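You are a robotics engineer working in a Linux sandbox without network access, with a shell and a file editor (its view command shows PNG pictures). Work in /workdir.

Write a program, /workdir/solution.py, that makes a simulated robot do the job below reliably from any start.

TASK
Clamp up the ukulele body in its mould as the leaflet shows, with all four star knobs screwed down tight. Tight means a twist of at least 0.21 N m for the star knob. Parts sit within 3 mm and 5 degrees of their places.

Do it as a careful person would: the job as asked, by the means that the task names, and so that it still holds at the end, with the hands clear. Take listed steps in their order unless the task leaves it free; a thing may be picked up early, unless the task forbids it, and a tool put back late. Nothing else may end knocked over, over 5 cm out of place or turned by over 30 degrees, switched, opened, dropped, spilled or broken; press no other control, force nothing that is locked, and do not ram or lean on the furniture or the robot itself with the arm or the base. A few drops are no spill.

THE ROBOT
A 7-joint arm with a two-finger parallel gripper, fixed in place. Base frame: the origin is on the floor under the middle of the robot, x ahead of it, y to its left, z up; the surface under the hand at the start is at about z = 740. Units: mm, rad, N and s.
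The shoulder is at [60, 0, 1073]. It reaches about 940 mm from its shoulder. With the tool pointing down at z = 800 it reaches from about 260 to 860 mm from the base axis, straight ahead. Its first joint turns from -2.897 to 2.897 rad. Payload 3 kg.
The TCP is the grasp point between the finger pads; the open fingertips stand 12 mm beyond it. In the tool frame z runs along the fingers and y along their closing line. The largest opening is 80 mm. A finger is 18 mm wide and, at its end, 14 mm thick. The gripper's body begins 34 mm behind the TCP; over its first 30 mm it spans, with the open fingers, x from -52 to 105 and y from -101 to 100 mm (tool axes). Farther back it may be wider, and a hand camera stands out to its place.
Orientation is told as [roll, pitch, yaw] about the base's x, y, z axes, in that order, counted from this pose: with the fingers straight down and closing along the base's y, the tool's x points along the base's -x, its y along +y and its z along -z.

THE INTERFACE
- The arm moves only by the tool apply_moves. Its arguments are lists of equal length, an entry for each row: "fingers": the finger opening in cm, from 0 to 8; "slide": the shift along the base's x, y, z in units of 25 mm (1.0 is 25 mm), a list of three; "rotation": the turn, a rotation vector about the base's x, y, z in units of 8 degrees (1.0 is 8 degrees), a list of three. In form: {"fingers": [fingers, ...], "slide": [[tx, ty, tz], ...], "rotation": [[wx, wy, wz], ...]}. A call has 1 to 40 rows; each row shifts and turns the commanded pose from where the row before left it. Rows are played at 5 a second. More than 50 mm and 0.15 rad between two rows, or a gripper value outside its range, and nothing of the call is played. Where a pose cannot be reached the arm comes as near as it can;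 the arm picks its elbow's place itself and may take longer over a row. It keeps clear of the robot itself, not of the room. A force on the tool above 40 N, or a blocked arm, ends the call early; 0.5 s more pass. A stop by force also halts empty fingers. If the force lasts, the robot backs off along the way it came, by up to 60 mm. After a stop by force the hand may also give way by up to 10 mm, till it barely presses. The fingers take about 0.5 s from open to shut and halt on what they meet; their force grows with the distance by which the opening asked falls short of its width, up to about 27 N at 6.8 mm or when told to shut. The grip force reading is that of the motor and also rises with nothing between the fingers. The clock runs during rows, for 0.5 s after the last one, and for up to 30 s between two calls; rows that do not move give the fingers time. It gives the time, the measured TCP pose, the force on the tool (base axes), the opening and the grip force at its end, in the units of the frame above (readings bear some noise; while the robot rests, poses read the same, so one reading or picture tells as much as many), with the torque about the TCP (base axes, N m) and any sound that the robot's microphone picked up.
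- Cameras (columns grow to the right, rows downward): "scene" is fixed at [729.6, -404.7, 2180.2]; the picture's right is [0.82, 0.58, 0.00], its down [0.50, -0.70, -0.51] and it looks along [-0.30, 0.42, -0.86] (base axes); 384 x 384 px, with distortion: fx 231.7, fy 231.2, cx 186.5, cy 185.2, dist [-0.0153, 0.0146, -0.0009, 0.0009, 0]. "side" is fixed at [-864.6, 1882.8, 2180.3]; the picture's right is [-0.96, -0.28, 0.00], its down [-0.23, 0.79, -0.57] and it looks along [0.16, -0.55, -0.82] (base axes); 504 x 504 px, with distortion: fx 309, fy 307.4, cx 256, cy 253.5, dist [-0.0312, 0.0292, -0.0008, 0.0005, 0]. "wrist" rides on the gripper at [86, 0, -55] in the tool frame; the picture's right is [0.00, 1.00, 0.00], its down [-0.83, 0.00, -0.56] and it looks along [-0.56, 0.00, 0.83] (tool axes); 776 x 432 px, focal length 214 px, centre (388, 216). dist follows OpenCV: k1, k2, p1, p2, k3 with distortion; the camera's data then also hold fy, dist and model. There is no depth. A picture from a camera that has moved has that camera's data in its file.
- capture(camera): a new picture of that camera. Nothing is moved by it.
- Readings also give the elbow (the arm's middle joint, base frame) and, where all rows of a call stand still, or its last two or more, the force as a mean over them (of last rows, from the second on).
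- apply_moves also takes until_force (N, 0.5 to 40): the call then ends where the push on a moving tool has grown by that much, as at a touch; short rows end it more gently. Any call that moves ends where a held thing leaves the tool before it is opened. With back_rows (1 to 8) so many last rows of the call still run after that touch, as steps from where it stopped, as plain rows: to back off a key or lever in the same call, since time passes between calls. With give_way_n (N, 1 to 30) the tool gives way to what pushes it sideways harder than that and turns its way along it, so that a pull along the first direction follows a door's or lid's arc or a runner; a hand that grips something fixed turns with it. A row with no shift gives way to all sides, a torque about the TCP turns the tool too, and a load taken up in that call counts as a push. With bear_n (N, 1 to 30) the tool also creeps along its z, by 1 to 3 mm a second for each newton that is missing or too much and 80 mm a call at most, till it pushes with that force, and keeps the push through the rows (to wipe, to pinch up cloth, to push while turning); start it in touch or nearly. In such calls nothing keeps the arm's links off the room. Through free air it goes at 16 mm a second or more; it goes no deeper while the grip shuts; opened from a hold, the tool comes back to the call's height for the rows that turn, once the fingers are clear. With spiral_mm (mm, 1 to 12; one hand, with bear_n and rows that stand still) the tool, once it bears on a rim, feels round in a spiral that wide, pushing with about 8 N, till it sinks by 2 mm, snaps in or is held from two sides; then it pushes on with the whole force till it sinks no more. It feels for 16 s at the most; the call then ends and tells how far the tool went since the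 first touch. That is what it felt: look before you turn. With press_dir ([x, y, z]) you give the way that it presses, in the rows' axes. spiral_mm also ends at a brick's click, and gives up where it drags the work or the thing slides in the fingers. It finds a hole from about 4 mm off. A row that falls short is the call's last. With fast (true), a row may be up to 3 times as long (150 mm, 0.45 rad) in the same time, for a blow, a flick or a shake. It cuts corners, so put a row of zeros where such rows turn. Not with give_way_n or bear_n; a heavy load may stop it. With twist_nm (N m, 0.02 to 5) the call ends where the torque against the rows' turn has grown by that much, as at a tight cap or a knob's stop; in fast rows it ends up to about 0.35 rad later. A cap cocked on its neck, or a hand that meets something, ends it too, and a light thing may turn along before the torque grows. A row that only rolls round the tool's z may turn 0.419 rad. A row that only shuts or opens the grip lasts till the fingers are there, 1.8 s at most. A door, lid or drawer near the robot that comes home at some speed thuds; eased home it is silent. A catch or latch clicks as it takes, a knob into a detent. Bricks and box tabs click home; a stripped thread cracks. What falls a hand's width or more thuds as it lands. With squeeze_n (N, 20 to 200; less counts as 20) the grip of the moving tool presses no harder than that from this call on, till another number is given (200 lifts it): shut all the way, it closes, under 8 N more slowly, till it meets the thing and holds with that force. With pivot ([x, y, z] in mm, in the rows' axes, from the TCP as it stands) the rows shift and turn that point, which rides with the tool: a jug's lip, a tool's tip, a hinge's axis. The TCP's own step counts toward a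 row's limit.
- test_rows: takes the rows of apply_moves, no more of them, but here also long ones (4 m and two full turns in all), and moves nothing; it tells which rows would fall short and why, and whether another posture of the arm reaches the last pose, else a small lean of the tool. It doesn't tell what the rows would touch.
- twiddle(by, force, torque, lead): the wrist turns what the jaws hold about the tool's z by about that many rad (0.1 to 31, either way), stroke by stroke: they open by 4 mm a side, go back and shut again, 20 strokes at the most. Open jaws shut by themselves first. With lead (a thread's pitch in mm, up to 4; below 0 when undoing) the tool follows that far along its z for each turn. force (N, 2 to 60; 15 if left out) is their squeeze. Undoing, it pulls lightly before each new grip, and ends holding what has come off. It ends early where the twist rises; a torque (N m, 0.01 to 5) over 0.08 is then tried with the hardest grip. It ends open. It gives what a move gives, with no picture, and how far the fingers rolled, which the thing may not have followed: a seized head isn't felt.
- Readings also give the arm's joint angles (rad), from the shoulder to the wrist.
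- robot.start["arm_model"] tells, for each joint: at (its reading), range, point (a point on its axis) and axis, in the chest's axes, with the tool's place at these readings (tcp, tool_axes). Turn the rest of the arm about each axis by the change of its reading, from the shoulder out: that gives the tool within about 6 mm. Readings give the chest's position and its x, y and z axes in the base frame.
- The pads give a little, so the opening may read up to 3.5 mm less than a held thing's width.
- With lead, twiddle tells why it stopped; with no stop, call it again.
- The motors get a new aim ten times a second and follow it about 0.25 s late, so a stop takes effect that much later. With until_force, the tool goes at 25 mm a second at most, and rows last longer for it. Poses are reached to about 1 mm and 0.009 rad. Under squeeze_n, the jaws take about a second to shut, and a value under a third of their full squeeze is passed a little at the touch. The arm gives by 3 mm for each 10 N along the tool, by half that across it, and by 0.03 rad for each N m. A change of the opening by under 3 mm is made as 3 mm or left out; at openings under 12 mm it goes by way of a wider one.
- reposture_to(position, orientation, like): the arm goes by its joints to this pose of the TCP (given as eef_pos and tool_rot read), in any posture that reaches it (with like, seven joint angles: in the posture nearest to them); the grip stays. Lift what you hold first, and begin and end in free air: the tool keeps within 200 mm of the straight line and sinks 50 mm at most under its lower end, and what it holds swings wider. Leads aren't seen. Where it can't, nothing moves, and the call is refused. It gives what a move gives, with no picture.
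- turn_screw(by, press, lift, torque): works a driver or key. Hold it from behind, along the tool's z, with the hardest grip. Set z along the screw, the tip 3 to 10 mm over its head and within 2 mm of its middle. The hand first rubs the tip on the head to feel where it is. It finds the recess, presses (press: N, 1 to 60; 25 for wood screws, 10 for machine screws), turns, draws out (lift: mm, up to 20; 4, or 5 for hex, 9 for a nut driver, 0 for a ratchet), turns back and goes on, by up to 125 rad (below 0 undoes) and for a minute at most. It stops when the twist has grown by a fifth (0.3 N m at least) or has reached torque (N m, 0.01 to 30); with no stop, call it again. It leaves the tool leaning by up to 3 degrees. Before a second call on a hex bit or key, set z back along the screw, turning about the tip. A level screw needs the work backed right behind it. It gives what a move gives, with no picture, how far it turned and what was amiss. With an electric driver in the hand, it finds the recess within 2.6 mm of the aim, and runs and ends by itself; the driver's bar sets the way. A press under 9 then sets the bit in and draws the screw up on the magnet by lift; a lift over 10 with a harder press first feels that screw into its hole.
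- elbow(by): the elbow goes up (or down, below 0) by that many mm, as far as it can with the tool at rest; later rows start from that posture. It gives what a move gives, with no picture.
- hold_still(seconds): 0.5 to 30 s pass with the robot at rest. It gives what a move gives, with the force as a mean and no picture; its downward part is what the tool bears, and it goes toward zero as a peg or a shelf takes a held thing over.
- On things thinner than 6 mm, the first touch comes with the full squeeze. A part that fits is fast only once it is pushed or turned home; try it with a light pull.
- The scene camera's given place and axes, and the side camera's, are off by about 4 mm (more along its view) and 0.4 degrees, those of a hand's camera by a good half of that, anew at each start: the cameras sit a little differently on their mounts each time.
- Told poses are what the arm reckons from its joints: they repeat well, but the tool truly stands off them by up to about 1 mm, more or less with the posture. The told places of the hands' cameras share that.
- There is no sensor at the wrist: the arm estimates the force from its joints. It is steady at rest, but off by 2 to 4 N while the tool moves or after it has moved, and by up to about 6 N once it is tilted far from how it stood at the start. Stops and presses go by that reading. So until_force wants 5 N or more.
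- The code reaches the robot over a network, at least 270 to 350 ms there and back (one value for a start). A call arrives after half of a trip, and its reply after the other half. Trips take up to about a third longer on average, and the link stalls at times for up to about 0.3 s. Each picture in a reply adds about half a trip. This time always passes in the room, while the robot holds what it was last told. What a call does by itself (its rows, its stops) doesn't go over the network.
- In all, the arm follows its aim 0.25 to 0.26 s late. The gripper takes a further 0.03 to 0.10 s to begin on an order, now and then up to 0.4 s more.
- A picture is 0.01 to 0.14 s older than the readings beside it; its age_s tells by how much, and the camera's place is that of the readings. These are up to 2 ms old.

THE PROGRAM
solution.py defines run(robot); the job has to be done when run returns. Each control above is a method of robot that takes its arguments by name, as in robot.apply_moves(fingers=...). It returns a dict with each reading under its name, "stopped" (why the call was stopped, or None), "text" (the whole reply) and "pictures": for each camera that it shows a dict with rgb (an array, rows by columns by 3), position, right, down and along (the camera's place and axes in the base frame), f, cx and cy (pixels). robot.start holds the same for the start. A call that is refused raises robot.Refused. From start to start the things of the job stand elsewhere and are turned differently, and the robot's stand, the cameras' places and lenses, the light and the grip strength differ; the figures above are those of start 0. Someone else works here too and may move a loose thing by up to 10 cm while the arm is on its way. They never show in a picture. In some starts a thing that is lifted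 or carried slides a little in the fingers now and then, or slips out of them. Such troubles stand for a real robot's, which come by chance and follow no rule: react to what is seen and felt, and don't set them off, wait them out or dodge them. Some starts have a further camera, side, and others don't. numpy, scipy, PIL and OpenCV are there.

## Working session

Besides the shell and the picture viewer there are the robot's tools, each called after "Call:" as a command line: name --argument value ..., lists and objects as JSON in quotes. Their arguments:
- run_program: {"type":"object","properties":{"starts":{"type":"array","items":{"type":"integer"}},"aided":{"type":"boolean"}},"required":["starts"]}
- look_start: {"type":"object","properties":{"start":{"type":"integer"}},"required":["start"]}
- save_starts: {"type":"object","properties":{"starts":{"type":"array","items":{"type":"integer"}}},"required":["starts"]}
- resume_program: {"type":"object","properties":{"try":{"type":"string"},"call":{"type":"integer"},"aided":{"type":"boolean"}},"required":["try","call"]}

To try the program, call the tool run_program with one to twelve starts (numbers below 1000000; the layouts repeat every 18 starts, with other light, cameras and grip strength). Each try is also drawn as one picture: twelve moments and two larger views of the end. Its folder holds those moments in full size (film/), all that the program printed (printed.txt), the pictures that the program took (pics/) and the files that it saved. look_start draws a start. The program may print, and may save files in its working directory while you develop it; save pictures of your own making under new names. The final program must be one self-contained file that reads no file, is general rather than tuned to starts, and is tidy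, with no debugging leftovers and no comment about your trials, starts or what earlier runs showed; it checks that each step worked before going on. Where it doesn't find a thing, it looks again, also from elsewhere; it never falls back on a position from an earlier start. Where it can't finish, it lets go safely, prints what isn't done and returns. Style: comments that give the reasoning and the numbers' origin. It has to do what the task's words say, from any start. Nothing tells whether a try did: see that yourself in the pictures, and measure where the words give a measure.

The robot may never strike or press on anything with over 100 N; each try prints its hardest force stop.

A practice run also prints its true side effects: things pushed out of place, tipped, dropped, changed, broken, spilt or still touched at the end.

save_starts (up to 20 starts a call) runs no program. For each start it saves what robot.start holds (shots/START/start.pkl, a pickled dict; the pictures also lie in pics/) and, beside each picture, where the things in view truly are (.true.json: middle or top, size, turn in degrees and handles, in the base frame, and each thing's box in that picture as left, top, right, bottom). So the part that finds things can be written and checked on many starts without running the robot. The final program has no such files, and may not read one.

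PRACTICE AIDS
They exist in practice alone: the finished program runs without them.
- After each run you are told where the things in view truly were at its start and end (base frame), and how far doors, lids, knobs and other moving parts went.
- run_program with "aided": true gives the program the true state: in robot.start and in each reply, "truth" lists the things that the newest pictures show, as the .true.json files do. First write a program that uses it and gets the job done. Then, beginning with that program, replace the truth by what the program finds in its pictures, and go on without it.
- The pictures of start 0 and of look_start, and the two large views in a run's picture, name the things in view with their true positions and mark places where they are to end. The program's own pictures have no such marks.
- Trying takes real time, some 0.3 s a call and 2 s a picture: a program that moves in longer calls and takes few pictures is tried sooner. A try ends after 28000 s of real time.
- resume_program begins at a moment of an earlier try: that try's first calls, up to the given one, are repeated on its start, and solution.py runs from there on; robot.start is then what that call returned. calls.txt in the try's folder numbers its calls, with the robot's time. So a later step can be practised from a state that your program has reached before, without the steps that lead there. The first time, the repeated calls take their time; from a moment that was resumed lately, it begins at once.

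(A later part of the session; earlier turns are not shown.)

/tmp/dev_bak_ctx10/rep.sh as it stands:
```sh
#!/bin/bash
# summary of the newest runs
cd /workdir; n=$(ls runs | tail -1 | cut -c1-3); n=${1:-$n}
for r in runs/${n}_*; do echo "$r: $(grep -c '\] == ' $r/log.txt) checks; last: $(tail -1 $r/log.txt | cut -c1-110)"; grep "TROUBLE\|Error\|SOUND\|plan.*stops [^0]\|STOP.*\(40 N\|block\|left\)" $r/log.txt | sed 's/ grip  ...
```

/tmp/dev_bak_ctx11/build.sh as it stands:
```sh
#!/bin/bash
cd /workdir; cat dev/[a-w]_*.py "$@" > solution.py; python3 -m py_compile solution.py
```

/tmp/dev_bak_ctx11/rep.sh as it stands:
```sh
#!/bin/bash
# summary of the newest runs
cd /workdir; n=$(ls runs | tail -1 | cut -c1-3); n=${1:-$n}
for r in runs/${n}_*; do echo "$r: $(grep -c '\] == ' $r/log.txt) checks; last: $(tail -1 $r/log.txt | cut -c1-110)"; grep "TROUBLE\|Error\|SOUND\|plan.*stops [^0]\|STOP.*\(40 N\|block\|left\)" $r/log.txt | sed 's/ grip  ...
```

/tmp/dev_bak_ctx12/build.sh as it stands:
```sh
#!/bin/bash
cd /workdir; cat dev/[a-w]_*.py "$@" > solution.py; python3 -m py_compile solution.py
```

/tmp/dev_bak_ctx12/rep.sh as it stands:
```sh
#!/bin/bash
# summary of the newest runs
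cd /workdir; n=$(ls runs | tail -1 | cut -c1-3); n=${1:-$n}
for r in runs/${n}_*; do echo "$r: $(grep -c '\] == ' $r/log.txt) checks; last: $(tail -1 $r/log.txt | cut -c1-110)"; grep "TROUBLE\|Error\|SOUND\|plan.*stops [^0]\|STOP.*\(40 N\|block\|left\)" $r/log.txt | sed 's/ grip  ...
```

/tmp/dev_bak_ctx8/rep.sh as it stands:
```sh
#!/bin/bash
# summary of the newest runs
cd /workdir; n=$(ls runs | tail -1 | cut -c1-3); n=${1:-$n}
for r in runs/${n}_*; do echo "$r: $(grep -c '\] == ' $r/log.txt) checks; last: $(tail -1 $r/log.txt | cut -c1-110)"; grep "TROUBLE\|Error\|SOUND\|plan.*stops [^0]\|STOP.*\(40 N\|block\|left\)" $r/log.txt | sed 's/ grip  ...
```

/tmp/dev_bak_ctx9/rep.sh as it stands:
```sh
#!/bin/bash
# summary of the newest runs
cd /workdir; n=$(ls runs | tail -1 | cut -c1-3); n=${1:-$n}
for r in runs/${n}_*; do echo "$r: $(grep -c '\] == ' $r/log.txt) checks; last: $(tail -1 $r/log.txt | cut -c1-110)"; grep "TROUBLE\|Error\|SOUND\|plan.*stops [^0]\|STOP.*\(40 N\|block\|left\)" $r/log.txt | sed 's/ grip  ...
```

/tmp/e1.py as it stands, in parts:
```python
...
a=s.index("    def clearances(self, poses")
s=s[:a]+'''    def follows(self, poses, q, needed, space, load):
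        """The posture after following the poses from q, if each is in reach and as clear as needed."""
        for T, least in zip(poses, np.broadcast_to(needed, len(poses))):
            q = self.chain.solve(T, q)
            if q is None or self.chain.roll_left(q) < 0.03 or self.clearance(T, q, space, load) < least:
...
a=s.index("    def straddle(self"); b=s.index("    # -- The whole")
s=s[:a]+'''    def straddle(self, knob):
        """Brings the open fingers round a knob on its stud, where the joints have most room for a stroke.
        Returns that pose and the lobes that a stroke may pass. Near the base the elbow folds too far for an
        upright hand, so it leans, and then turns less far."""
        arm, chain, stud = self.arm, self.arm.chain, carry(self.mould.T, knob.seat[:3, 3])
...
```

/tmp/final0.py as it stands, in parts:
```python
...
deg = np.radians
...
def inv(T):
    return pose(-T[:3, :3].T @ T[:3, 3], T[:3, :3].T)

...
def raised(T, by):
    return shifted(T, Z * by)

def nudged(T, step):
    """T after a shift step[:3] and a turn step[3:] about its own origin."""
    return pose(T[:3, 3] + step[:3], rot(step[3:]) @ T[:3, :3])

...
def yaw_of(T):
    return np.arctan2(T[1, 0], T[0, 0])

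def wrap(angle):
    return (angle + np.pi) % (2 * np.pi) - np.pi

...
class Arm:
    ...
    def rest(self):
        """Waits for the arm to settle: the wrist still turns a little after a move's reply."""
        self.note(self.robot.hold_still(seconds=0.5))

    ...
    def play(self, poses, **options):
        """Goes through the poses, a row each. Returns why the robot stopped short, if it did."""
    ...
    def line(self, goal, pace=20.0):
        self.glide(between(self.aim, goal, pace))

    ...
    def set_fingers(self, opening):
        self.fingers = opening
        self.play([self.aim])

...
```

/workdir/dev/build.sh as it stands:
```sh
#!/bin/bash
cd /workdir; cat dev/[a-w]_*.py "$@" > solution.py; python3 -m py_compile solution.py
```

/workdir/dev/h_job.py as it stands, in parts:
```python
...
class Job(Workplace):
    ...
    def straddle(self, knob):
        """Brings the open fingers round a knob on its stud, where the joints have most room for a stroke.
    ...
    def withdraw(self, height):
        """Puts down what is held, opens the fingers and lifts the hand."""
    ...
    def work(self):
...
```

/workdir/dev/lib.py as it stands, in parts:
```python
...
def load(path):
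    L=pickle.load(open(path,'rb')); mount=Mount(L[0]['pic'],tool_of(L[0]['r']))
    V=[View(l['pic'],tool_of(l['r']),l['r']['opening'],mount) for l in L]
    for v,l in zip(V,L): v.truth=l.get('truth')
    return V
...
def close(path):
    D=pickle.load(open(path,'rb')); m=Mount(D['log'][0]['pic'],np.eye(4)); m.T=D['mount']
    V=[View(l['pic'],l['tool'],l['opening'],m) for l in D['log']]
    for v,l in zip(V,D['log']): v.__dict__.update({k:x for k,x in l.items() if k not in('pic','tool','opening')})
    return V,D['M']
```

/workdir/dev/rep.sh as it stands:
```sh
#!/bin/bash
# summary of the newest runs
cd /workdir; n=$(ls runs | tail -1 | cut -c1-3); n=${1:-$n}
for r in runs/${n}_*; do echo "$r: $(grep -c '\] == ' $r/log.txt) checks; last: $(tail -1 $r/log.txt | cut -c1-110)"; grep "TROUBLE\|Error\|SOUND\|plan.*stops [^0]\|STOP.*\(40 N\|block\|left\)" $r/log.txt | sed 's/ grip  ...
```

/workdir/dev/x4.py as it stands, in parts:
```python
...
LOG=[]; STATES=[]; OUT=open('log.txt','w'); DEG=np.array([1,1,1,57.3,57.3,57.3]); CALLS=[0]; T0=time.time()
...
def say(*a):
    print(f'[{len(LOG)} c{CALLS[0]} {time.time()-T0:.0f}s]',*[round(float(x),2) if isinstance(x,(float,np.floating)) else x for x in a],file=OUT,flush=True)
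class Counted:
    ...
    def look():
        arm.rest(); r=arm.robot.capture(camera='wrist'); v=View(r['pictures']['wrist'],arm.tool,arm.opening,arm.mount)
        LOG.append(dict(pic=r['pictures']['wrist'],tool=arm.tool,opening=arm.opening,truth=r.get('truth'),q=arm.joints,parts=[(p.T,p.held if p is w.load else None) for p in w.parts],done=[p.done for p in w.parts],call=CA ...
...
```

```bash
cd /workdir && dev/rep.sh "" 12; for r in runs/056_*; do echo $r $(grep '  knob ' $r/log.txt | tail -4 | sed 's/.*knob \[//; s/\].*//' | awk '{printf "%s ", $3}'); done
```

```text
runs/056_start216: 19 checks; last: [158 c1155 2015s]   knob [-0.33 -2.16  0.25 -0.46 -0.2  72.4 ] 0.91
[23 c79 385s] TROUBLE the bent side isn't where it was 12.9 [   8.31 -206.88  854.1 ] 2.665, -0.016, 0.403, -1.035] | elbow: [152.8, -50.0, 
[30 c111 546s] plan neck block stops 2 cost 9.34 tilt [0. 0.]
[33 c129 566s] plan neck block stops 1 cost 6.25 tilt [54. 36.]
[40 c164 677s] plan tail block stops 2 cost 10.64 tilt [0. 0.]
[43 c180 709s] plan tail block stops 1 cost 7.01 tilt [54. 36.]
[50 c215 747s] plan waist spreader stops 2 cost 12.47 tilt [36. 54.]
[53 c233 769s] plan waist spreader stops 1 cost 5.82 tilt [45. 45.]
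[112 c555 1106s] plan star knob stops 1 cost 8.82 tilt [0. 0.]
[121 c722 1349s] plan star knob stops 1 cost 7.79 tilt [36.    0.87]
[130 c807 1470s] plan star knob stops 1 cost 10.97 tilt [18.21 36.  ]
runs/056_start217: 19 checks; last: [131 c828 1468s]   knob [  1.45  -0.19   0.65  -0.53  -0.81 137.1 ] 0.87
[30 c116 506s] plan tail block stops 2 cost 10.53 tilt [36. 36.]
[33 c132 539s] plan tail block stops 1 cost 6.45 tilt [54. 36.]
[100 c534 1059s] plan star knob stops 1 cost 7.81 tilt [36.    0.87]
runs/056_start219: 19 checks; last: [134 c1006 1810s]   knob [ -0.99   0.35   0.97  -0.95  -0.61 107.93] 0.86
[30 c114 459s] plan tail block stops 1 cost 11.35 tilt [36. 54.]
runs/056_start220: 19 checks; last: [144 c897 1508s]   knob [  1.41  -1.48   0.4    0.02  -0.7  -58.34] 0.87
[94 c461 895s] TROUBLE the star knob isn't where it was 35.0 [127.97 458.56 802.8 ] 55, 0.927, 0.754, 1.028, 1.503] | elbow: [321.1, 192.0, 
[97 c472 910s] plan star knob stops anyhow cost 6.61 tilt [46. 46.]
[107 c574 1066s]    STOP apply_moves stopped in row 9: the held thing left the tool; the commanded pose is now the measured one [537.8, 248.
[107 c574 1066s]    SOUND heard: thud
[107 c574 1066s] TROUBLE a part slipped from the fingers 0.0 [-40.63 228.71 873.  ] .0003, 0.0], [-0.0003, 1.0, -0.0001], [0.0, 0.0001, 1.0]
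[116 c652 1180s] plan star knob stops anyhow cost 8.42 tilt [39.85 39.89]
[119 c668 1196s] plan star knob stops 1 cost 6.45 tilt [17.13 36.  ]
runs/056_start221: 19 checks; last: [147 c908 1569s]   knob [  1.78  -0.47   0.58  -0.91  -0.26 144.88] 0.92
[30 c114 496s] plan tail block stops 2 cost 10.54 tilt [0. 0.]
[33 c132 527s] plan tail block stops 1 cost 6.87 tilt [54. 36.]
[37 c156 550s]    STOP apply_moves stopped in row 7: the held thing left the tool; the commanded pose is now the measured one [544.8, 97.7, 
[37 c156 550s] TROUBLE a part slipped from the fingers 0.0 [ -24.14 -286.33  834.  ] 72.9]
[45 c192 593s]    STOP apply_moves stopped in row 9: the held thing left the tool; the commanded pose is now the measured one [577.1, 288.0,
[45 c192 593s] TROUBLE a part slipped from the fingers 0.0 [ 133.37 -174.77  903.7 ] hest axes: [[1.0, 0.0, -0.0001], [0.0, 1.0, 0.0], [0.00
[104 c511 997s] plan star knob stops 1 cost 8.32 tilt [36.    0.87]
[123 c698 1261s]    STOP apply_moves stopped in row 4: the held thing left the tool; the commanded pose is now the measured one [122.4, 683.
[123 c698 1261s] TROUBLE a part slipped from the fingers 0.0 [ 91.78 426.1  897.21] 72.9]
runs/056_start222: 19 checks; last: [126 c810 1396s]   knob [   2.48    0.11    0.55    0.56   -0.44 -106.87] 0.91
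runs/056_start223: 19 checks; last: [150 c917 1691s]   knob [  1.9   -0.85   0.87  -0.81  -0.36 178.12] 0.84
[21 c63 365s] TROUBLE the bent side isn't where it was 13.4 [   8.11 -362.17  854.1 ] 7, 2.272, 0.173, 0.55, -0.141] | elbow: [229.0, 65.0, 
[32 c113 558s] plan neck block stops 2 cost 11.02 tilt [36. 36.]
[35 c130 580s] plan neck block stops 1 cost 5.88 tilt [54. 36.]
[42 c165 681s] plan tail block stops 2 cost 9.74 tilt [0. 0.]
[43 c168 688s] TROUBLE the tail block isn't where it was 43.9 [ 278.61 -342.23  805.2 ] 6, 1.11, 0.058, 0.981, -0.59] | elbow: [346.0, 132.1
[46 c177 745s] plan tail block stops 2 cost 9.75 tilt [0. 0.]
[49 c193 775s] plan tail block stops 1 cost 6.45 tilt [54. 36.]
[81 c353 968s] plan clamp bar stops anyhow cost 3.93 tilt [30. 30.]
runs/056_start225: 19 checks; last: [138 c876 1442s]   knob [ 1.89  0.2   0.59 -0.35 -0.26 79.16] 0.86
[34 c133 463s] plan waist spreader stops 2 cost 12.02 tilt [45. 45.]
[37 c149 481s] plan waist spreader stops 1 cost 5.45 tilt [54. 36.]
[104 c560 1029s] plan star knob stops 2 cost 16.36 tilt [54. 36.]
[107 c576 1046s] plan star knob stops 1 cost 7.9 tilt [45.    8.13]
runs/056_start226: 19 checks; last: [143 c881 1541s]   knob [ 1.87  0.67  0.34 -0.02 -0.48 22.49] 0.83
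[32 c120 542s] plan tail block stops 2 cost 9.49 tilt [14.32 18.  ]
[35 c136 564s] plan tail block stops 1 cost 5.57 tilt [54. 36.]
[42 c171 622s] plan waist spreader stops 3 cost 15.18 tilt [0. 0.]
[45 c187 645s] plan waist spreader stops 2 cost 9.91 tilt [45. 45.]
[48 c205 667s] plan waist spreader stops 1 cost 5.42 tilt [45. 45.]
[117 c641 1203s] plan star knob stops 1 cost 8.25 tilt [8.13 8.13]
runs/056_start229: 19 checks; last: [154 c949 1796s]   knob [   0.46   -1.66    0.52    0.84    0.15 -179.05] 0.88
[36 c139 807s] plan waist spreader stops dragging cost -52.13 tilt [42.36 42.36]
[40 c158 843s] plan waist spreader stops anyhow cost 5.47 tilt [38. 38.]
[43 c176 863s] plan waist spreader stops 2 cost 10.71 tilt [45. 45.]
[46 c192 880s] plan waist spreader stops 1 cost 5.38 tilt [45. 45.]
[58 c256 938s]    STOP apply_moves stopped in row 5: the held thing left the tool; the commanded pose is now the measured one [746.0, -257.0
[58 c256 938s] TROUBLE a part slipped from the fingers 0.0 [ 118.45 -278.51  861.  ] es: [[1.0, 0.0001, 0.0], [-0.0001, 1.0, -0.0001], [0.0,
[114 c590 1291s] plan star knob stops anyhow cost 7.94 tilt [44.94 44.94]
[117 c607 1312s] plan star knob stops 1 cost 7.58 tilt [18.   18.87]
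[126 c696 1437s] plan star knob stops 1 cost 8.61 tilt [53.51 36.  ]
runs/056_start231: 19 checks; last: [133 c830 1493s]   knob [  0.81   0.32   0.18   0.39  -0.64 -12.07] 0.76
[102 c569 1106s] plan star knob stops anyhow cost 6.49 tilt [19.21 25.08]
[103 c577 1114s]    STOP apply_moves stopped in row 29: the held thing left the tool; the commanded pose is now the measured one [543.4, 118
[103 c577 1114s]    SOUND heard: thud
[103 c577 1114s] TROUBLE a part slipped from the fingers 0.0 [ -59.93 -270.41  829.9 ] 1.0, -0.0001, 0.0], [0.0001, 1.0, 0.0], [0.0, 0.0, 1.
runs/056_start233: 19 checks; last: [141 c875 1545s]   knob [   1.49   -1.21    0.58    0.83   -0.6  -157.65] 0.83
[101 c532 1088s] plan star knob stops 1 cost 10.9 tilt [36.97  0.87]
[113 c626 1217s] plan star knob stops 1 cost 13.29 tilt [ 0.   36.87]
[116 c642 1232s] plan star knob stops 1 cost 8.94 tilt [17.13 17.13]
runs/056_start216 0.55 0.19 0.11 0.25
runs/056_start217 0.55 0.74 0.24 0.65
runs/056_start219 0.52 0.52 0.32 0.97
runs/056_start220 0.55 0.45 0.39 0.4
runs/056_start221 0.65 0.65 0.59 0.58
runs/056_start222 0.28 0.59 0.71 0.55
runs/056_start223 0.55 0.6 0.4 0.87
runs/056_start225 0.46 0.53 0.48 0.59
runs/056_start226 0.47 0.54 0.21 0.34
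runs/056_start229 0.5 0.04 0.4 0.52
runs/056_start231 0.22 0.67 0. 0.18
runs/056_start233 0.54 0.5 0.94 0.58
```

```bash
cd /workdir && for r in runs/056_*; do echo $r; grep '  stroke ' $r/log.txt | tail -4 | sed 's/.*stroke //' | cut -c1-110; done
```

```text
runs/056_start216
stopped in row 4: the torque g [-0.37  0.04  0.11] [-0.5  0.   2.4] 26.2 [-0.11  2.48 -2.91]
None [-0.31 -0.25  0.32] [-1.3  2.7 -1.2] 29.6 [-0.11  2.86 -0.11]
stopped in row 4: the torque g [-0.62 -0.05  0.09] [ 0.5  2.8 -1.4] 25.8 [ 0.14  2.87 -0.26]
stopped in row 4: the torque g [-0.24  0.02 -0.24] [-1.4  1.9  0.9] 25.8 [-0.17  2.49 -2.49]
runs/056_start217
stopped in row 3: the torque g [ 0.03 -0.13 -0.3 ] [-1.8  1.4  1.2] 25.7 [ 0.21  2.21 -2.82]
stopped in row 3: the torque g [ 0.02  0.1  -0.34] [-0.2  1.4  2.1] 25.7 [ 0.16  2.93 -2.43]
stopped in row 8: the torque g [ 0.17  0.01 -0.28] [-3.4  0.2  4.5] 25.7 [ 0.34  2.87 -2.13]
stopped in row 3: the torque g [-0.19  0.22 -0.29] [0.8 0.3 0.5] 25.7 [ 0.13  2.26 -2.35]
runs/056_start219
stopped in row 3: the torque g [ 0.17 -0.29  0.13] [-0.3 -1.1  0.6] 26.0 [-0.06  2.44 -2.44]
stopped in row 3: the torque g [ 0.07 -0.08  0.42] [-3.   2.   2.8] 26.0 [-0.05  2.93 -0.38]
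stopped in row 3: the torque g [ 0.06  0.05 -0.02] [-0.3  0.8  4.1] 26.0 [ 0.18  2.98 -0.75]
None [0.23 0.1  0.39] [ 5.1 -8.3  0.4] 29.6 [-0.41  2.49 -2.66]
runs/056_start220
stopped in row 3: the torque g [-0.17 -0.08 -0.45] [1.3 2.  0.9] 25.8 [ 0.32  1.92 -2.72]
stopped in row 4: the torque g [ 0.1  -0.08 -0.14] [1.3 0.7 0.4] 25.8 [ 0.28  2.67 -2.74]
stopped in row 3: the torque g [ 0.13 -0.34 -0.18] [-1.8  0.7  0. ] 25.8 [ 0.42  2.65 -2.15]
stopped in row 5: the torque g [-0.04  0.39 -0.18] [ 1.6  0.7 -0.2] 25.8 [ 0.22  1.93 -2.09]
runs/056_start221
stopped in row 3: the torque g [ 0.38 -0.28 -0.33] [-1.9 -1.9 -0.3] 25.8 [ 0.14  2.24 -2.15]
stopped in row 4: the torque g [-0.21 -0.02 -0.26] [ 0.4 -2.  -1.1] 25.8 [ 0.07  2.92 -2.44]
stopped in row 5: the torque g [-0.3  -0.15  0.03] [ 0.4  1.5 -1.4] 25.8 [ 0.3   2.91 -2.01]
stopped in row 4: the torque g [-0.22  0.17 -0.44] [-1.5 -1.1  1.6] 25.8 [ 0.12  2.25 -2.58]
runs/056_start222
stopped in row 4: the torque g [-0.51 -0.06 -0.53] [-1.2  1.5  1.1] 25.8 [ 0.58  1.83 -2.1 ]
stopped in row 5: the torque g [ 0.37 -0.11 -0.47] [-2.9 -2.5  3.5] 25.8 [ 0.67  2.6  -2.17]
stopped in row 3: the torque g [ 0.06 -0.09 -0.71] [-0.2  2.1  0.2] 25.8 [ 0.24  2.61 -2.8 ]
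stopped in row 4: the torque g [-0.39  0.14 -0.34] [1.7 1.3 0.3] 25.8 [ 0.07  1.85 -2.38]
runs/056_start223
stopped in row 3: the torque g [ 0.21 -0.33 -0.29] [-2.7 -2.5  3.3] 25.7 [ 0.23  2.21 -2.09]
stopped in row 3: the torque g [-0.28  0.05 -0.21] [2.3 2.  1. ] 25.7 [ 0.19  2.93 -2.55]
stopped in row 3: the torque g [ 0.12 -0.32  0.  ] [-2.   0.7  0.1] 25.7 [ 0.31  2.87 -2.76]
stopped in row 3: the torque g [ 0.41 -0.26 -0.18] [0.1 0.4 0.3] 25.7 [ 0.12  2.26 -2.03]
runs/056_start225
stopped in row 3: the torque g [-0.13  0.1   0.21] [1.6 3.5 0.4] 26.0 [ 0.44  2.05 -2.17]
stopped in row 3: the torque g [ 0.21 -0.13  0.09] [0.2 0.1 0.2] 26.2 [ 0.47  2.76 -2.41]
stopped in row 8: the torque g [-0.01  0.09 -0.3 ] [0.8 0.2 0.3] 26.0 [ 0.6   2.77 -2.28]
stopped in row 4: the torque g [ 0.05  0.01 -0.16] [0.8 0.2 0.6] 26.0 [ 0.37  2.05 -2.33]
runs/056_start226
stopped in row 3: the torque g [ 0.16 -0.01 -0.13] [ 1.2  1.6 -1.1] 25.8 [ 0.33  2.21 -2.77]
stopped in row 3: the torque g [ 0.36  0.33 -0.2 ] [ 2.6  0.8 -0.6] 25.8 [ 0.29  2.94 -2.19]
stopped in row 4: the torque g [ 0.32  0.38 -0.23] [ 0.3 -0.4  0.4] 25.8 [ 0.27  2.87 -2.98]
stopped in row 5: the torque g [-0.15  0.23  0.05] [-1.4 -2.   1.9] 25.8 [ 0.08  2.26 -2.48]
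runs/056_start229
stopped in row 3: the torque g [ 0.16  0.02 -0.13] [ 0.6 -1.6  1.8] 26.0 [ 0.15  1.7  -2.85]
stopped in row 3: the torque g [ 0.03 -0.15 -0.29] [-2.6  0.7  3.6] 26.0 [-0.01  2.51 -2.13]
stopped in row 3: the torque g [ 0.19 -0.53 -0.02] [0.4 0.3 0.8] 26.0 [ 0.15  2.5  -2.5 ]
stopped in row 3: the torque g [ 0.07 -0.37 -0.51] [-0.1  0.3  1.2] 26.0 [ 0.01  1.72 -2.18]
runs/056_start231
stopped in row 4: the torque g [-0.18  0.15  0.24] [ 1.4  1.1 -0.2] 26.2 [ 0.58  2.04 -2.46]
stopped in row 4: the torque g [-0.17  0.06  0.47] [2.3 1.1 0.1] 26.2 [ 0.7   2.77 -2.91]
None [-0.13  0.21  0.35] [ 1.9  1.9 -0.1] 29.9 [ 0.19  2.77 -2.16]
None [0.01 0.02 0.32] [1.  1.  0.3] 29.6 [-0.03  2.06 -2.69]
runs/056_start233
stopped in row 4: the torque g [0.21 0.12 0.01] [ 2.1 -1.6 -1.7] 26.0 [-0.36  2.21 -2.31]
stopped in row 4: the torque g [ 0.18  0.41 -0.25] [ 1.9 -1.  -0.8] 26.0 [-0.52  2.97 -2.06]
stopped in row 3: the torque g [ 0.06  0.21 -0.11] [ 0.4 -2.1  1.3] 26.0 [-0.48  2.85 -2.71]
stopped in row 4: the torque g [-0.05  0.29 -0.18] [0.5 1.5 1.7] 26.0 [ 0.13  2.32 -2.34]
```

```bash
cd /workdir && sed -n 195,348p dev/e_arm.py; cat dev/mkstate.py; cat dev/x12.py; ls dev
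```

```text
class Arm:
    def __init__(self, robot):
        self.robot, self.chain = robot, Chain(robot.start)
        self.note(robot.start)
        self.aim, self.fingers = self.tool, 80.0      # what the robot was last told
        picture = robot.start["pictures"]["wrist"]
        self.mount = Mount(picture, self.tool)
        self.first_view = View(picture, self.tool, self.opening, self.mount)

    def note(self, reply):
        self.tool = pose(reply["eef_pos"], Rotation.from_euler("xyz", reply["tool_rot"]).as_matrix() @ DOWN)
        self.joints, self.force = np.array(reply["joint angles"]), np.array(reply["force"])
        self.opening, self.reply = reply["opening"], reply

    def rest(self):
        """Waits for the arm to settle: the wrist still turns a little after a move's reply."""
        self.note(self.robot.hold_still(seconds=0.5))

    def look(self):
        self.rest()
        return View(self.robot.capture(camera="wrist")["pictures"]["wrist"], self.tool, self.opening, self.mount)

    def play(self, poses, **options):
        """Goes through the poses, a row each. Returns why the robot stopped short, if it did."""
        for first in range(0, len(poses), 40):
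            rows = poses[first:first + 40]
            steps = np.array([gap(A, B) for A, B in zip([self.aim] + rows, rows)])
            slide, rotation = (steps[:, :3] / 25).tolist(), (steps[:, 3:] / deg(8)).tolist()
            fingers = [self.fingers / 10] * len(rows)
            self.note(self.robot.apply_moves(fingers=fingers, slide=slide, rotation=rotation, **options))
            self.aim = rows[-1]
            if self.reply["stopped"]:
                return self.halted()

    def halted(self):
        """Why the last call was stopped, if it was. The robot's aim is then where it stands."""
        stopped = self.reply["stopped"]
        if stopped:
            self.aim = self.tool
            if "left the tool" in stopped:
                raise Dropped("a part slipped from the fingers")
        return stopped

    def glide(self, poses):
        """Moves through free air."""
        self.landed(self.play(poses + poses[-1:] * 2))

    def landed(self, stopped):
        off, turned = apart(self.aim, self.tool)
        # A landing has a lasting error of up to 1.5 mm and a chance one of 0.3 mm. Later steps
        # are counted from where the arm truly got, less some of the chance.
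        self.aim = nudged(self.aim, gap(self.aim, self.tool) * (1 if off > 0.8 or turned > 0.006 else 0.6))
        if stopped or off > 6 or turned > 0.05:
            raise Trouble(stopped or "the arm didn't get where it was sent")

    def line(self, goal, pace=20.0):
        self.glide(between(self.aim, goal, pace))

    def creep(self, goal, pace=3.0):
        """Moves till it touches something: 8 N is twice the error of the force reading."""
        return self.play(between(self.aim, goal, pace), until_force=8)

    def set_fingers(self, opening):
        self.fingers = opening
        self.play([self.aim])

    def follows(self, poses, q, needed, space, load):
        """The posture after following the poses from q, if each is in reach and as clear as needed."""
        for T, least in zip(poses, np.broadcast_to(needed, len(poses))):
            q = self.chain.solve(T, q)
            if q is None or self.chain.roll_left(q) < 0.03 or self.clearance(T, q, space, load) < least:
                return None
        return q

    def clearance(self, T, q, space, load):
        return min(space.hand_clear(T, max(self.opening, self.fingers)), space.balls_clear(self.chain.balls(q)),
                   space.thing_clear(load, T @ load.held) if load else space.ROOMY)

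    def routes(self, goal, end, space, load):
        """Ways to the goal, lowest first, that go straight up, across and straight down: the rows up, the
        posture after them, the two ends of the way across, the rows down and the clearance that these need."""
        start = self.aim
        at_start, at_goal = self.clearance(start, self.joints, space, load), self.clearance(goal, end, space, load)
        for least, rise in itertools.product((6, 0.5), (0, 25, 55, 90, 140, 210)):
            A, B = (raised(T, max(start[2, 3], goal[2, 3]) + rise - T[2, 3]) for T in (start, goal))
            up = between(start, A)
            q = self.follows(up, self.joints, min(least, at_start - 1), space, load)
            if q is not None:
                yield up, q, B, between(B, goal), min(least, at_goal - 1)

    def by_rows(self, goal, end, space, load, inwards):
        """Rows to the goal, with the way across clear by 12 mm and bowed towards the robot by `inwards`,
        and the posture that they end in."""
        for (up, q, B, down, needed), spin in itertools.product(self.routes(goal, end, space, load), (0, 2 * np.pi)):
            across = between(up[-1], B, spin=spin)
            bow = inwards * np.sin(np.pi * np.arange(1, len(across) + 1) / len(across))
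            across = [shifted(T, -by * unit(T[:3, 3] * [1, 1, 0])) for T, by in zip(across, bow)]
            across = [T for a, b in zip(up[-1:] + across, across) for T in between(a, b, 40)]
            last = self.follows(across + down, q, [12] * (len(across) - 1) + [needed] * (len(down) + 1), space, load)
            if last is not None:
                return up + across + down, last
        return None, None

    def hop(self, end, T):
        """Goes straight in the joints' angles to a posture with the tool at T, and tells whether it got there.
        A way that the robot wouldn't keep to, or refuses, is made in halves."""
        if self.chain.direct(self.joints, end):
            angles = Rotation.from_matrix(T[:3, :3] @ DOWN).as_euler("xyz")
            with contextlib.suppress(self.robot.Refused):
                self.note(self.robot.reposture_to(position=T[:3, 3].tolist(), orientation=angles.tolist(),
                                                  like=end.tolist()))
                say('  hopped', self.joints - end, gap(T, self.tool) * DEG)  #DBG
                self.aim = T
                self.landed(self.halted())
                return True
        say('  HALVED', self.joints, end, self.chain.direct(self.joints, end))  #DBG
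        middle = (self.joints + end) / 2
        return np.abs(end - middle).max() > 0.2 and self.hop(middle, self.chain.forward(middle)[0]) and self.hop(end, T)

    def by_joints(self, goal, end, space, load, wide):
        """Goes to the goal, across by the joints, if that way is clear, and direct or allowed to swing `wide`.
        Tells whether it did."""
        for up, q, B, down, needed in self.routes(goal, end, space, load):
            over = self.follows(between(goal, B), end, needed, space, load)
            if over is None or not (wide or self.chain.direct(q, over)):
                continue
            postures = np.linspace(q, over, int(np.abs(over - q).max() / 0.06) + 2)
            if all(self.clearance(self.chain.forward(posture)[0], posture, space, load) > 15 for posture in postures):
                say('  hop', q, over, 'WIDE' * wide)  #DBG
                self.glide(up)
                if not self.hop(over, B):
                    return False
                self.glide(down)
                return True
        return False

    def travel(self, goal, space, load=None):
        """Goes to the goal by a clear way, and tells whether there was one. In rows the robot picks its own
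        elbow and wrist, which wind up from move to move. Where they would end far from the posture that
        the plans expect, or can't follow, it goes by its joints."""
        end = self.chain.posture(goal)
        if end is None:
            return False
        rows, last = self.by_rows(goal, end, space, load, 0)
        if (rows is None or np.abs(last - end).max() > 0.7) and self.by_joints(goal, end, space, load, False):
            return True
        # A bow leads round the leaflet, or round the robot's own base.
        for inwards in (0, 130, -80):
            rows, _ = self.by_rows(goal, end, space, load, inwards)
            if rows:
                self.glide(rows)
                return True
        return self.by_joints(goal, end, space, load, True)
# usage: mkstate.py run picture# ndone [call] -> dev/xs.py
exec(open('/workdir/dev/lib.py').read())
import base64,zlib
run=sys.argv[1]; D=pickle.load(open(f'/workdir/runs/{run}/close.pkl','rb')); l=D['log'][int(sys.argv[2])-1]; n=int(sys.argv[3])
st=pickle.load(open(f"/workdir/shots/{int(run.split('start')[1].split('_')[0])%18}/start.pkl",'rb'))
st={k:v for k,v in st.items() if k in('arm_model','chest position','chest axes','pictures')}
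p=dict(st['pictures']['wrist']); p['rgb']=np.full((8,8,3),100,np.uint8); st['pictures']={'wrist':p}
S=dict(start=st,mount=D['mount'],M=D['M'],leaflet=l['leaflet'],parts=l['parts'],done=[k<n for k in range(19)],call=l.get('call') or int(sys.argv[4]))
open('/workdir/dev/xs.py','w').write(f"\nSTATE={base64.b64encode(zlib.compress(pickle.dumps(S))).decode()!r}\n"); print('call',S['call'])

def main(w):
    p=w.parts[14]; p.last_seen=w.mould.T@flat(26,163,754)
    w.hunt(p,0); m=w.planner(p).pulling(p.T); w.drag(p,m)
    for p in w.parts[:15]: w.install(p)
a_head.py
alltruth.pkl
b_shape.py
base0.py
build.sh
c_parts.py
c_zkit.py
d_vision.py
e1.py
e2.py
e3.py
e4.py
e5.py
e6.py
e7.py
e8.py
e9.py
e_arm.py
f_find.py
f_plan.py
final.sh
fix0.pkl
g_cell.py
h_job.py
leaflets.pkl
lib.py
m1.py
m2.py
m3.py
m4.py
m5.py
m6.py
mkstate.py
mlib.py
mould.pkl
old_drag.txt
rep.sh
rep2.sh
sub.py
surv2.pkl
surveys.pkl
t1.py
t10.py
t11.py
t12.py
t13.py
t14.py
t15.py
t16.py
t17.py
t18.py
t19.py
t2.py
t20.py
t21.py
t22.py
t23.py
t24.py
t25.py
t26.py
t27.py
t28.py
t29.py
t3.py
t30.py
t31.py
t32.py
t33.py
t34.py
t35.py
t36.py
t37.py
t38.py
t39.py
t4.py
t40.py
t41.py
t42.py
t43.py
t44.py
t45.py
t46.py
t47.py
t48.py
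t49.py
t5.py
t50.py
t51.py
t52.py
t53.py
t54.py
t55.py
t56.py
t57.py
t58.py
t59.py
t6.py
t60.py
t61.py
t62.py
t63.py
t64.py
t65.py
t66.py
t67.py
t68.py
t69.py
t7.py
t70.py
t71.py
t72.py
t8.py
t9.py
tri.py
truth0.py
v1.py
v2.py
v3.py
v4.py
vis.py
x1.py
x10.py
x11.py
x12.py
x2.py
x3.py
x4.py
x5.py
x6.py
x7.py
x8.py
x9.py
xs.py
z_run.py
```

```bash
cd /workdir && python3 - <<'P'
import json,glob
f=sorted(glob.glob('shots/0/pics/*wrist*.true.json'))[0]
d=json.load(open(f)); print(type(d)); L=d if isinstance(d,list) else d.get('things',d)
print([x for x in L if 'knob' in str(x)][:1] or L[:1])
P
cat > dev/x13.py <<'P'

def knob_truth(w,knob):
    w.arm.look(); L=LOG[-1]['truth'] or []
    LOG[-1]['pic']=None
    ks=[t for t in L if 'star knob' in str(t.get('name',t))]
    if not ks: return None
    return min(ks,key=lambda t:np.linalg.norm(np.array(t['middle'])-knob.T[:3,3]))
def main(w):
    w.work(); print('done')
    arm=w.arm
    for n,knob in enumerate(w.parts[-4:]):
        sign=1 if n in (0,3) else -1
        begin,_=w.straddle(knob)
        rec={}
        for shut in (False,True):
            arm.line(begin)
            if shut: arm.set_fingers(0)
            arm.rest(); rows=[]
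            for k in range(0,11):
                arm.play([nudged(begin,np.r_[0,0,0,0,0,-sign*deg(1.5*k)])]*2); arm.rest()
                t=knob_truth(w,knob) if shut and k%1==0 else None
                rows.append((np.degrees(wrap(yaw_of(begin@inv(arm.tool))))*sign,arm.reply['torque'][2]*sign,arm.opening,t and {a:b for a,b in t.items() if 'turn' in a}))
            rec[shut]=rows
            arm.set_fingers(40)
        say('MEASURE',n,sign,begin[2,2],json.dumps([[round(float(b[0]),1),round(a[1],2),round(b[1],2),b[2],b[3]] for a,b in zip(rec[False],rec[True])]))
        arm.line(begin); arm.line(raised(arm.aim,30))
    w.withdraw(100)
import json
P
dev/build.sh dev/x4.py dev/x13.py
```

```text
<class 'dict'>
[{'name': 'bent side', 'centre': [427.0, -322.0, 778.0], 'size': [234.0, 84.0, 50.0], 'yaw': 180.0, 'tilt': 0, 'foot_top_z': [753.0, 803.0], 'box': [251, 8, 339, 207]}]
```

```bash
cd /workdir && python3 - <<'P'
import json,glob,pickle
f=sorted(glob.glob('shots/0/pics/*wrist*.true.json'))[0]
d=json.load(open(f)); print(d.keys())
for r in sorted(glob.glob('runs/*/close.pkl'))[:40]:
    try: D=pickle.load(open(r,'rb'))
    except Exception as e: continue
    L=D['log'] if isinstance(D,dict) and 'log' in D else []
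    t=[l.get('truth') for l in L if isinstance(l,dict) and l.get('truth')]
    if t: print(r,type(t[-1]),str([x for x in t[-1] if 'knob' in str(x)][:1])[:400]); break
P
sed -i "s/t\['middle'\]/t['centre']/; s/{a:b for a,b in t.items() if 'turn' in a}/t['yaw']/" dev/x13.py; dev/build.sh dev/x4.py dev/x13.py
```

```text
dict_keys(['time_s', 'things'])
runs/012_start1/close.pkl <class 'list'> [{'name': 'star knob', 'centre': [-79.0, 631.0, 753.0], 'size': [30.0, 26.0, 19.0], 'yaw': 56.0, 'tilt': 90, 'foot_top_z': [740.0, 766.0]}]
```

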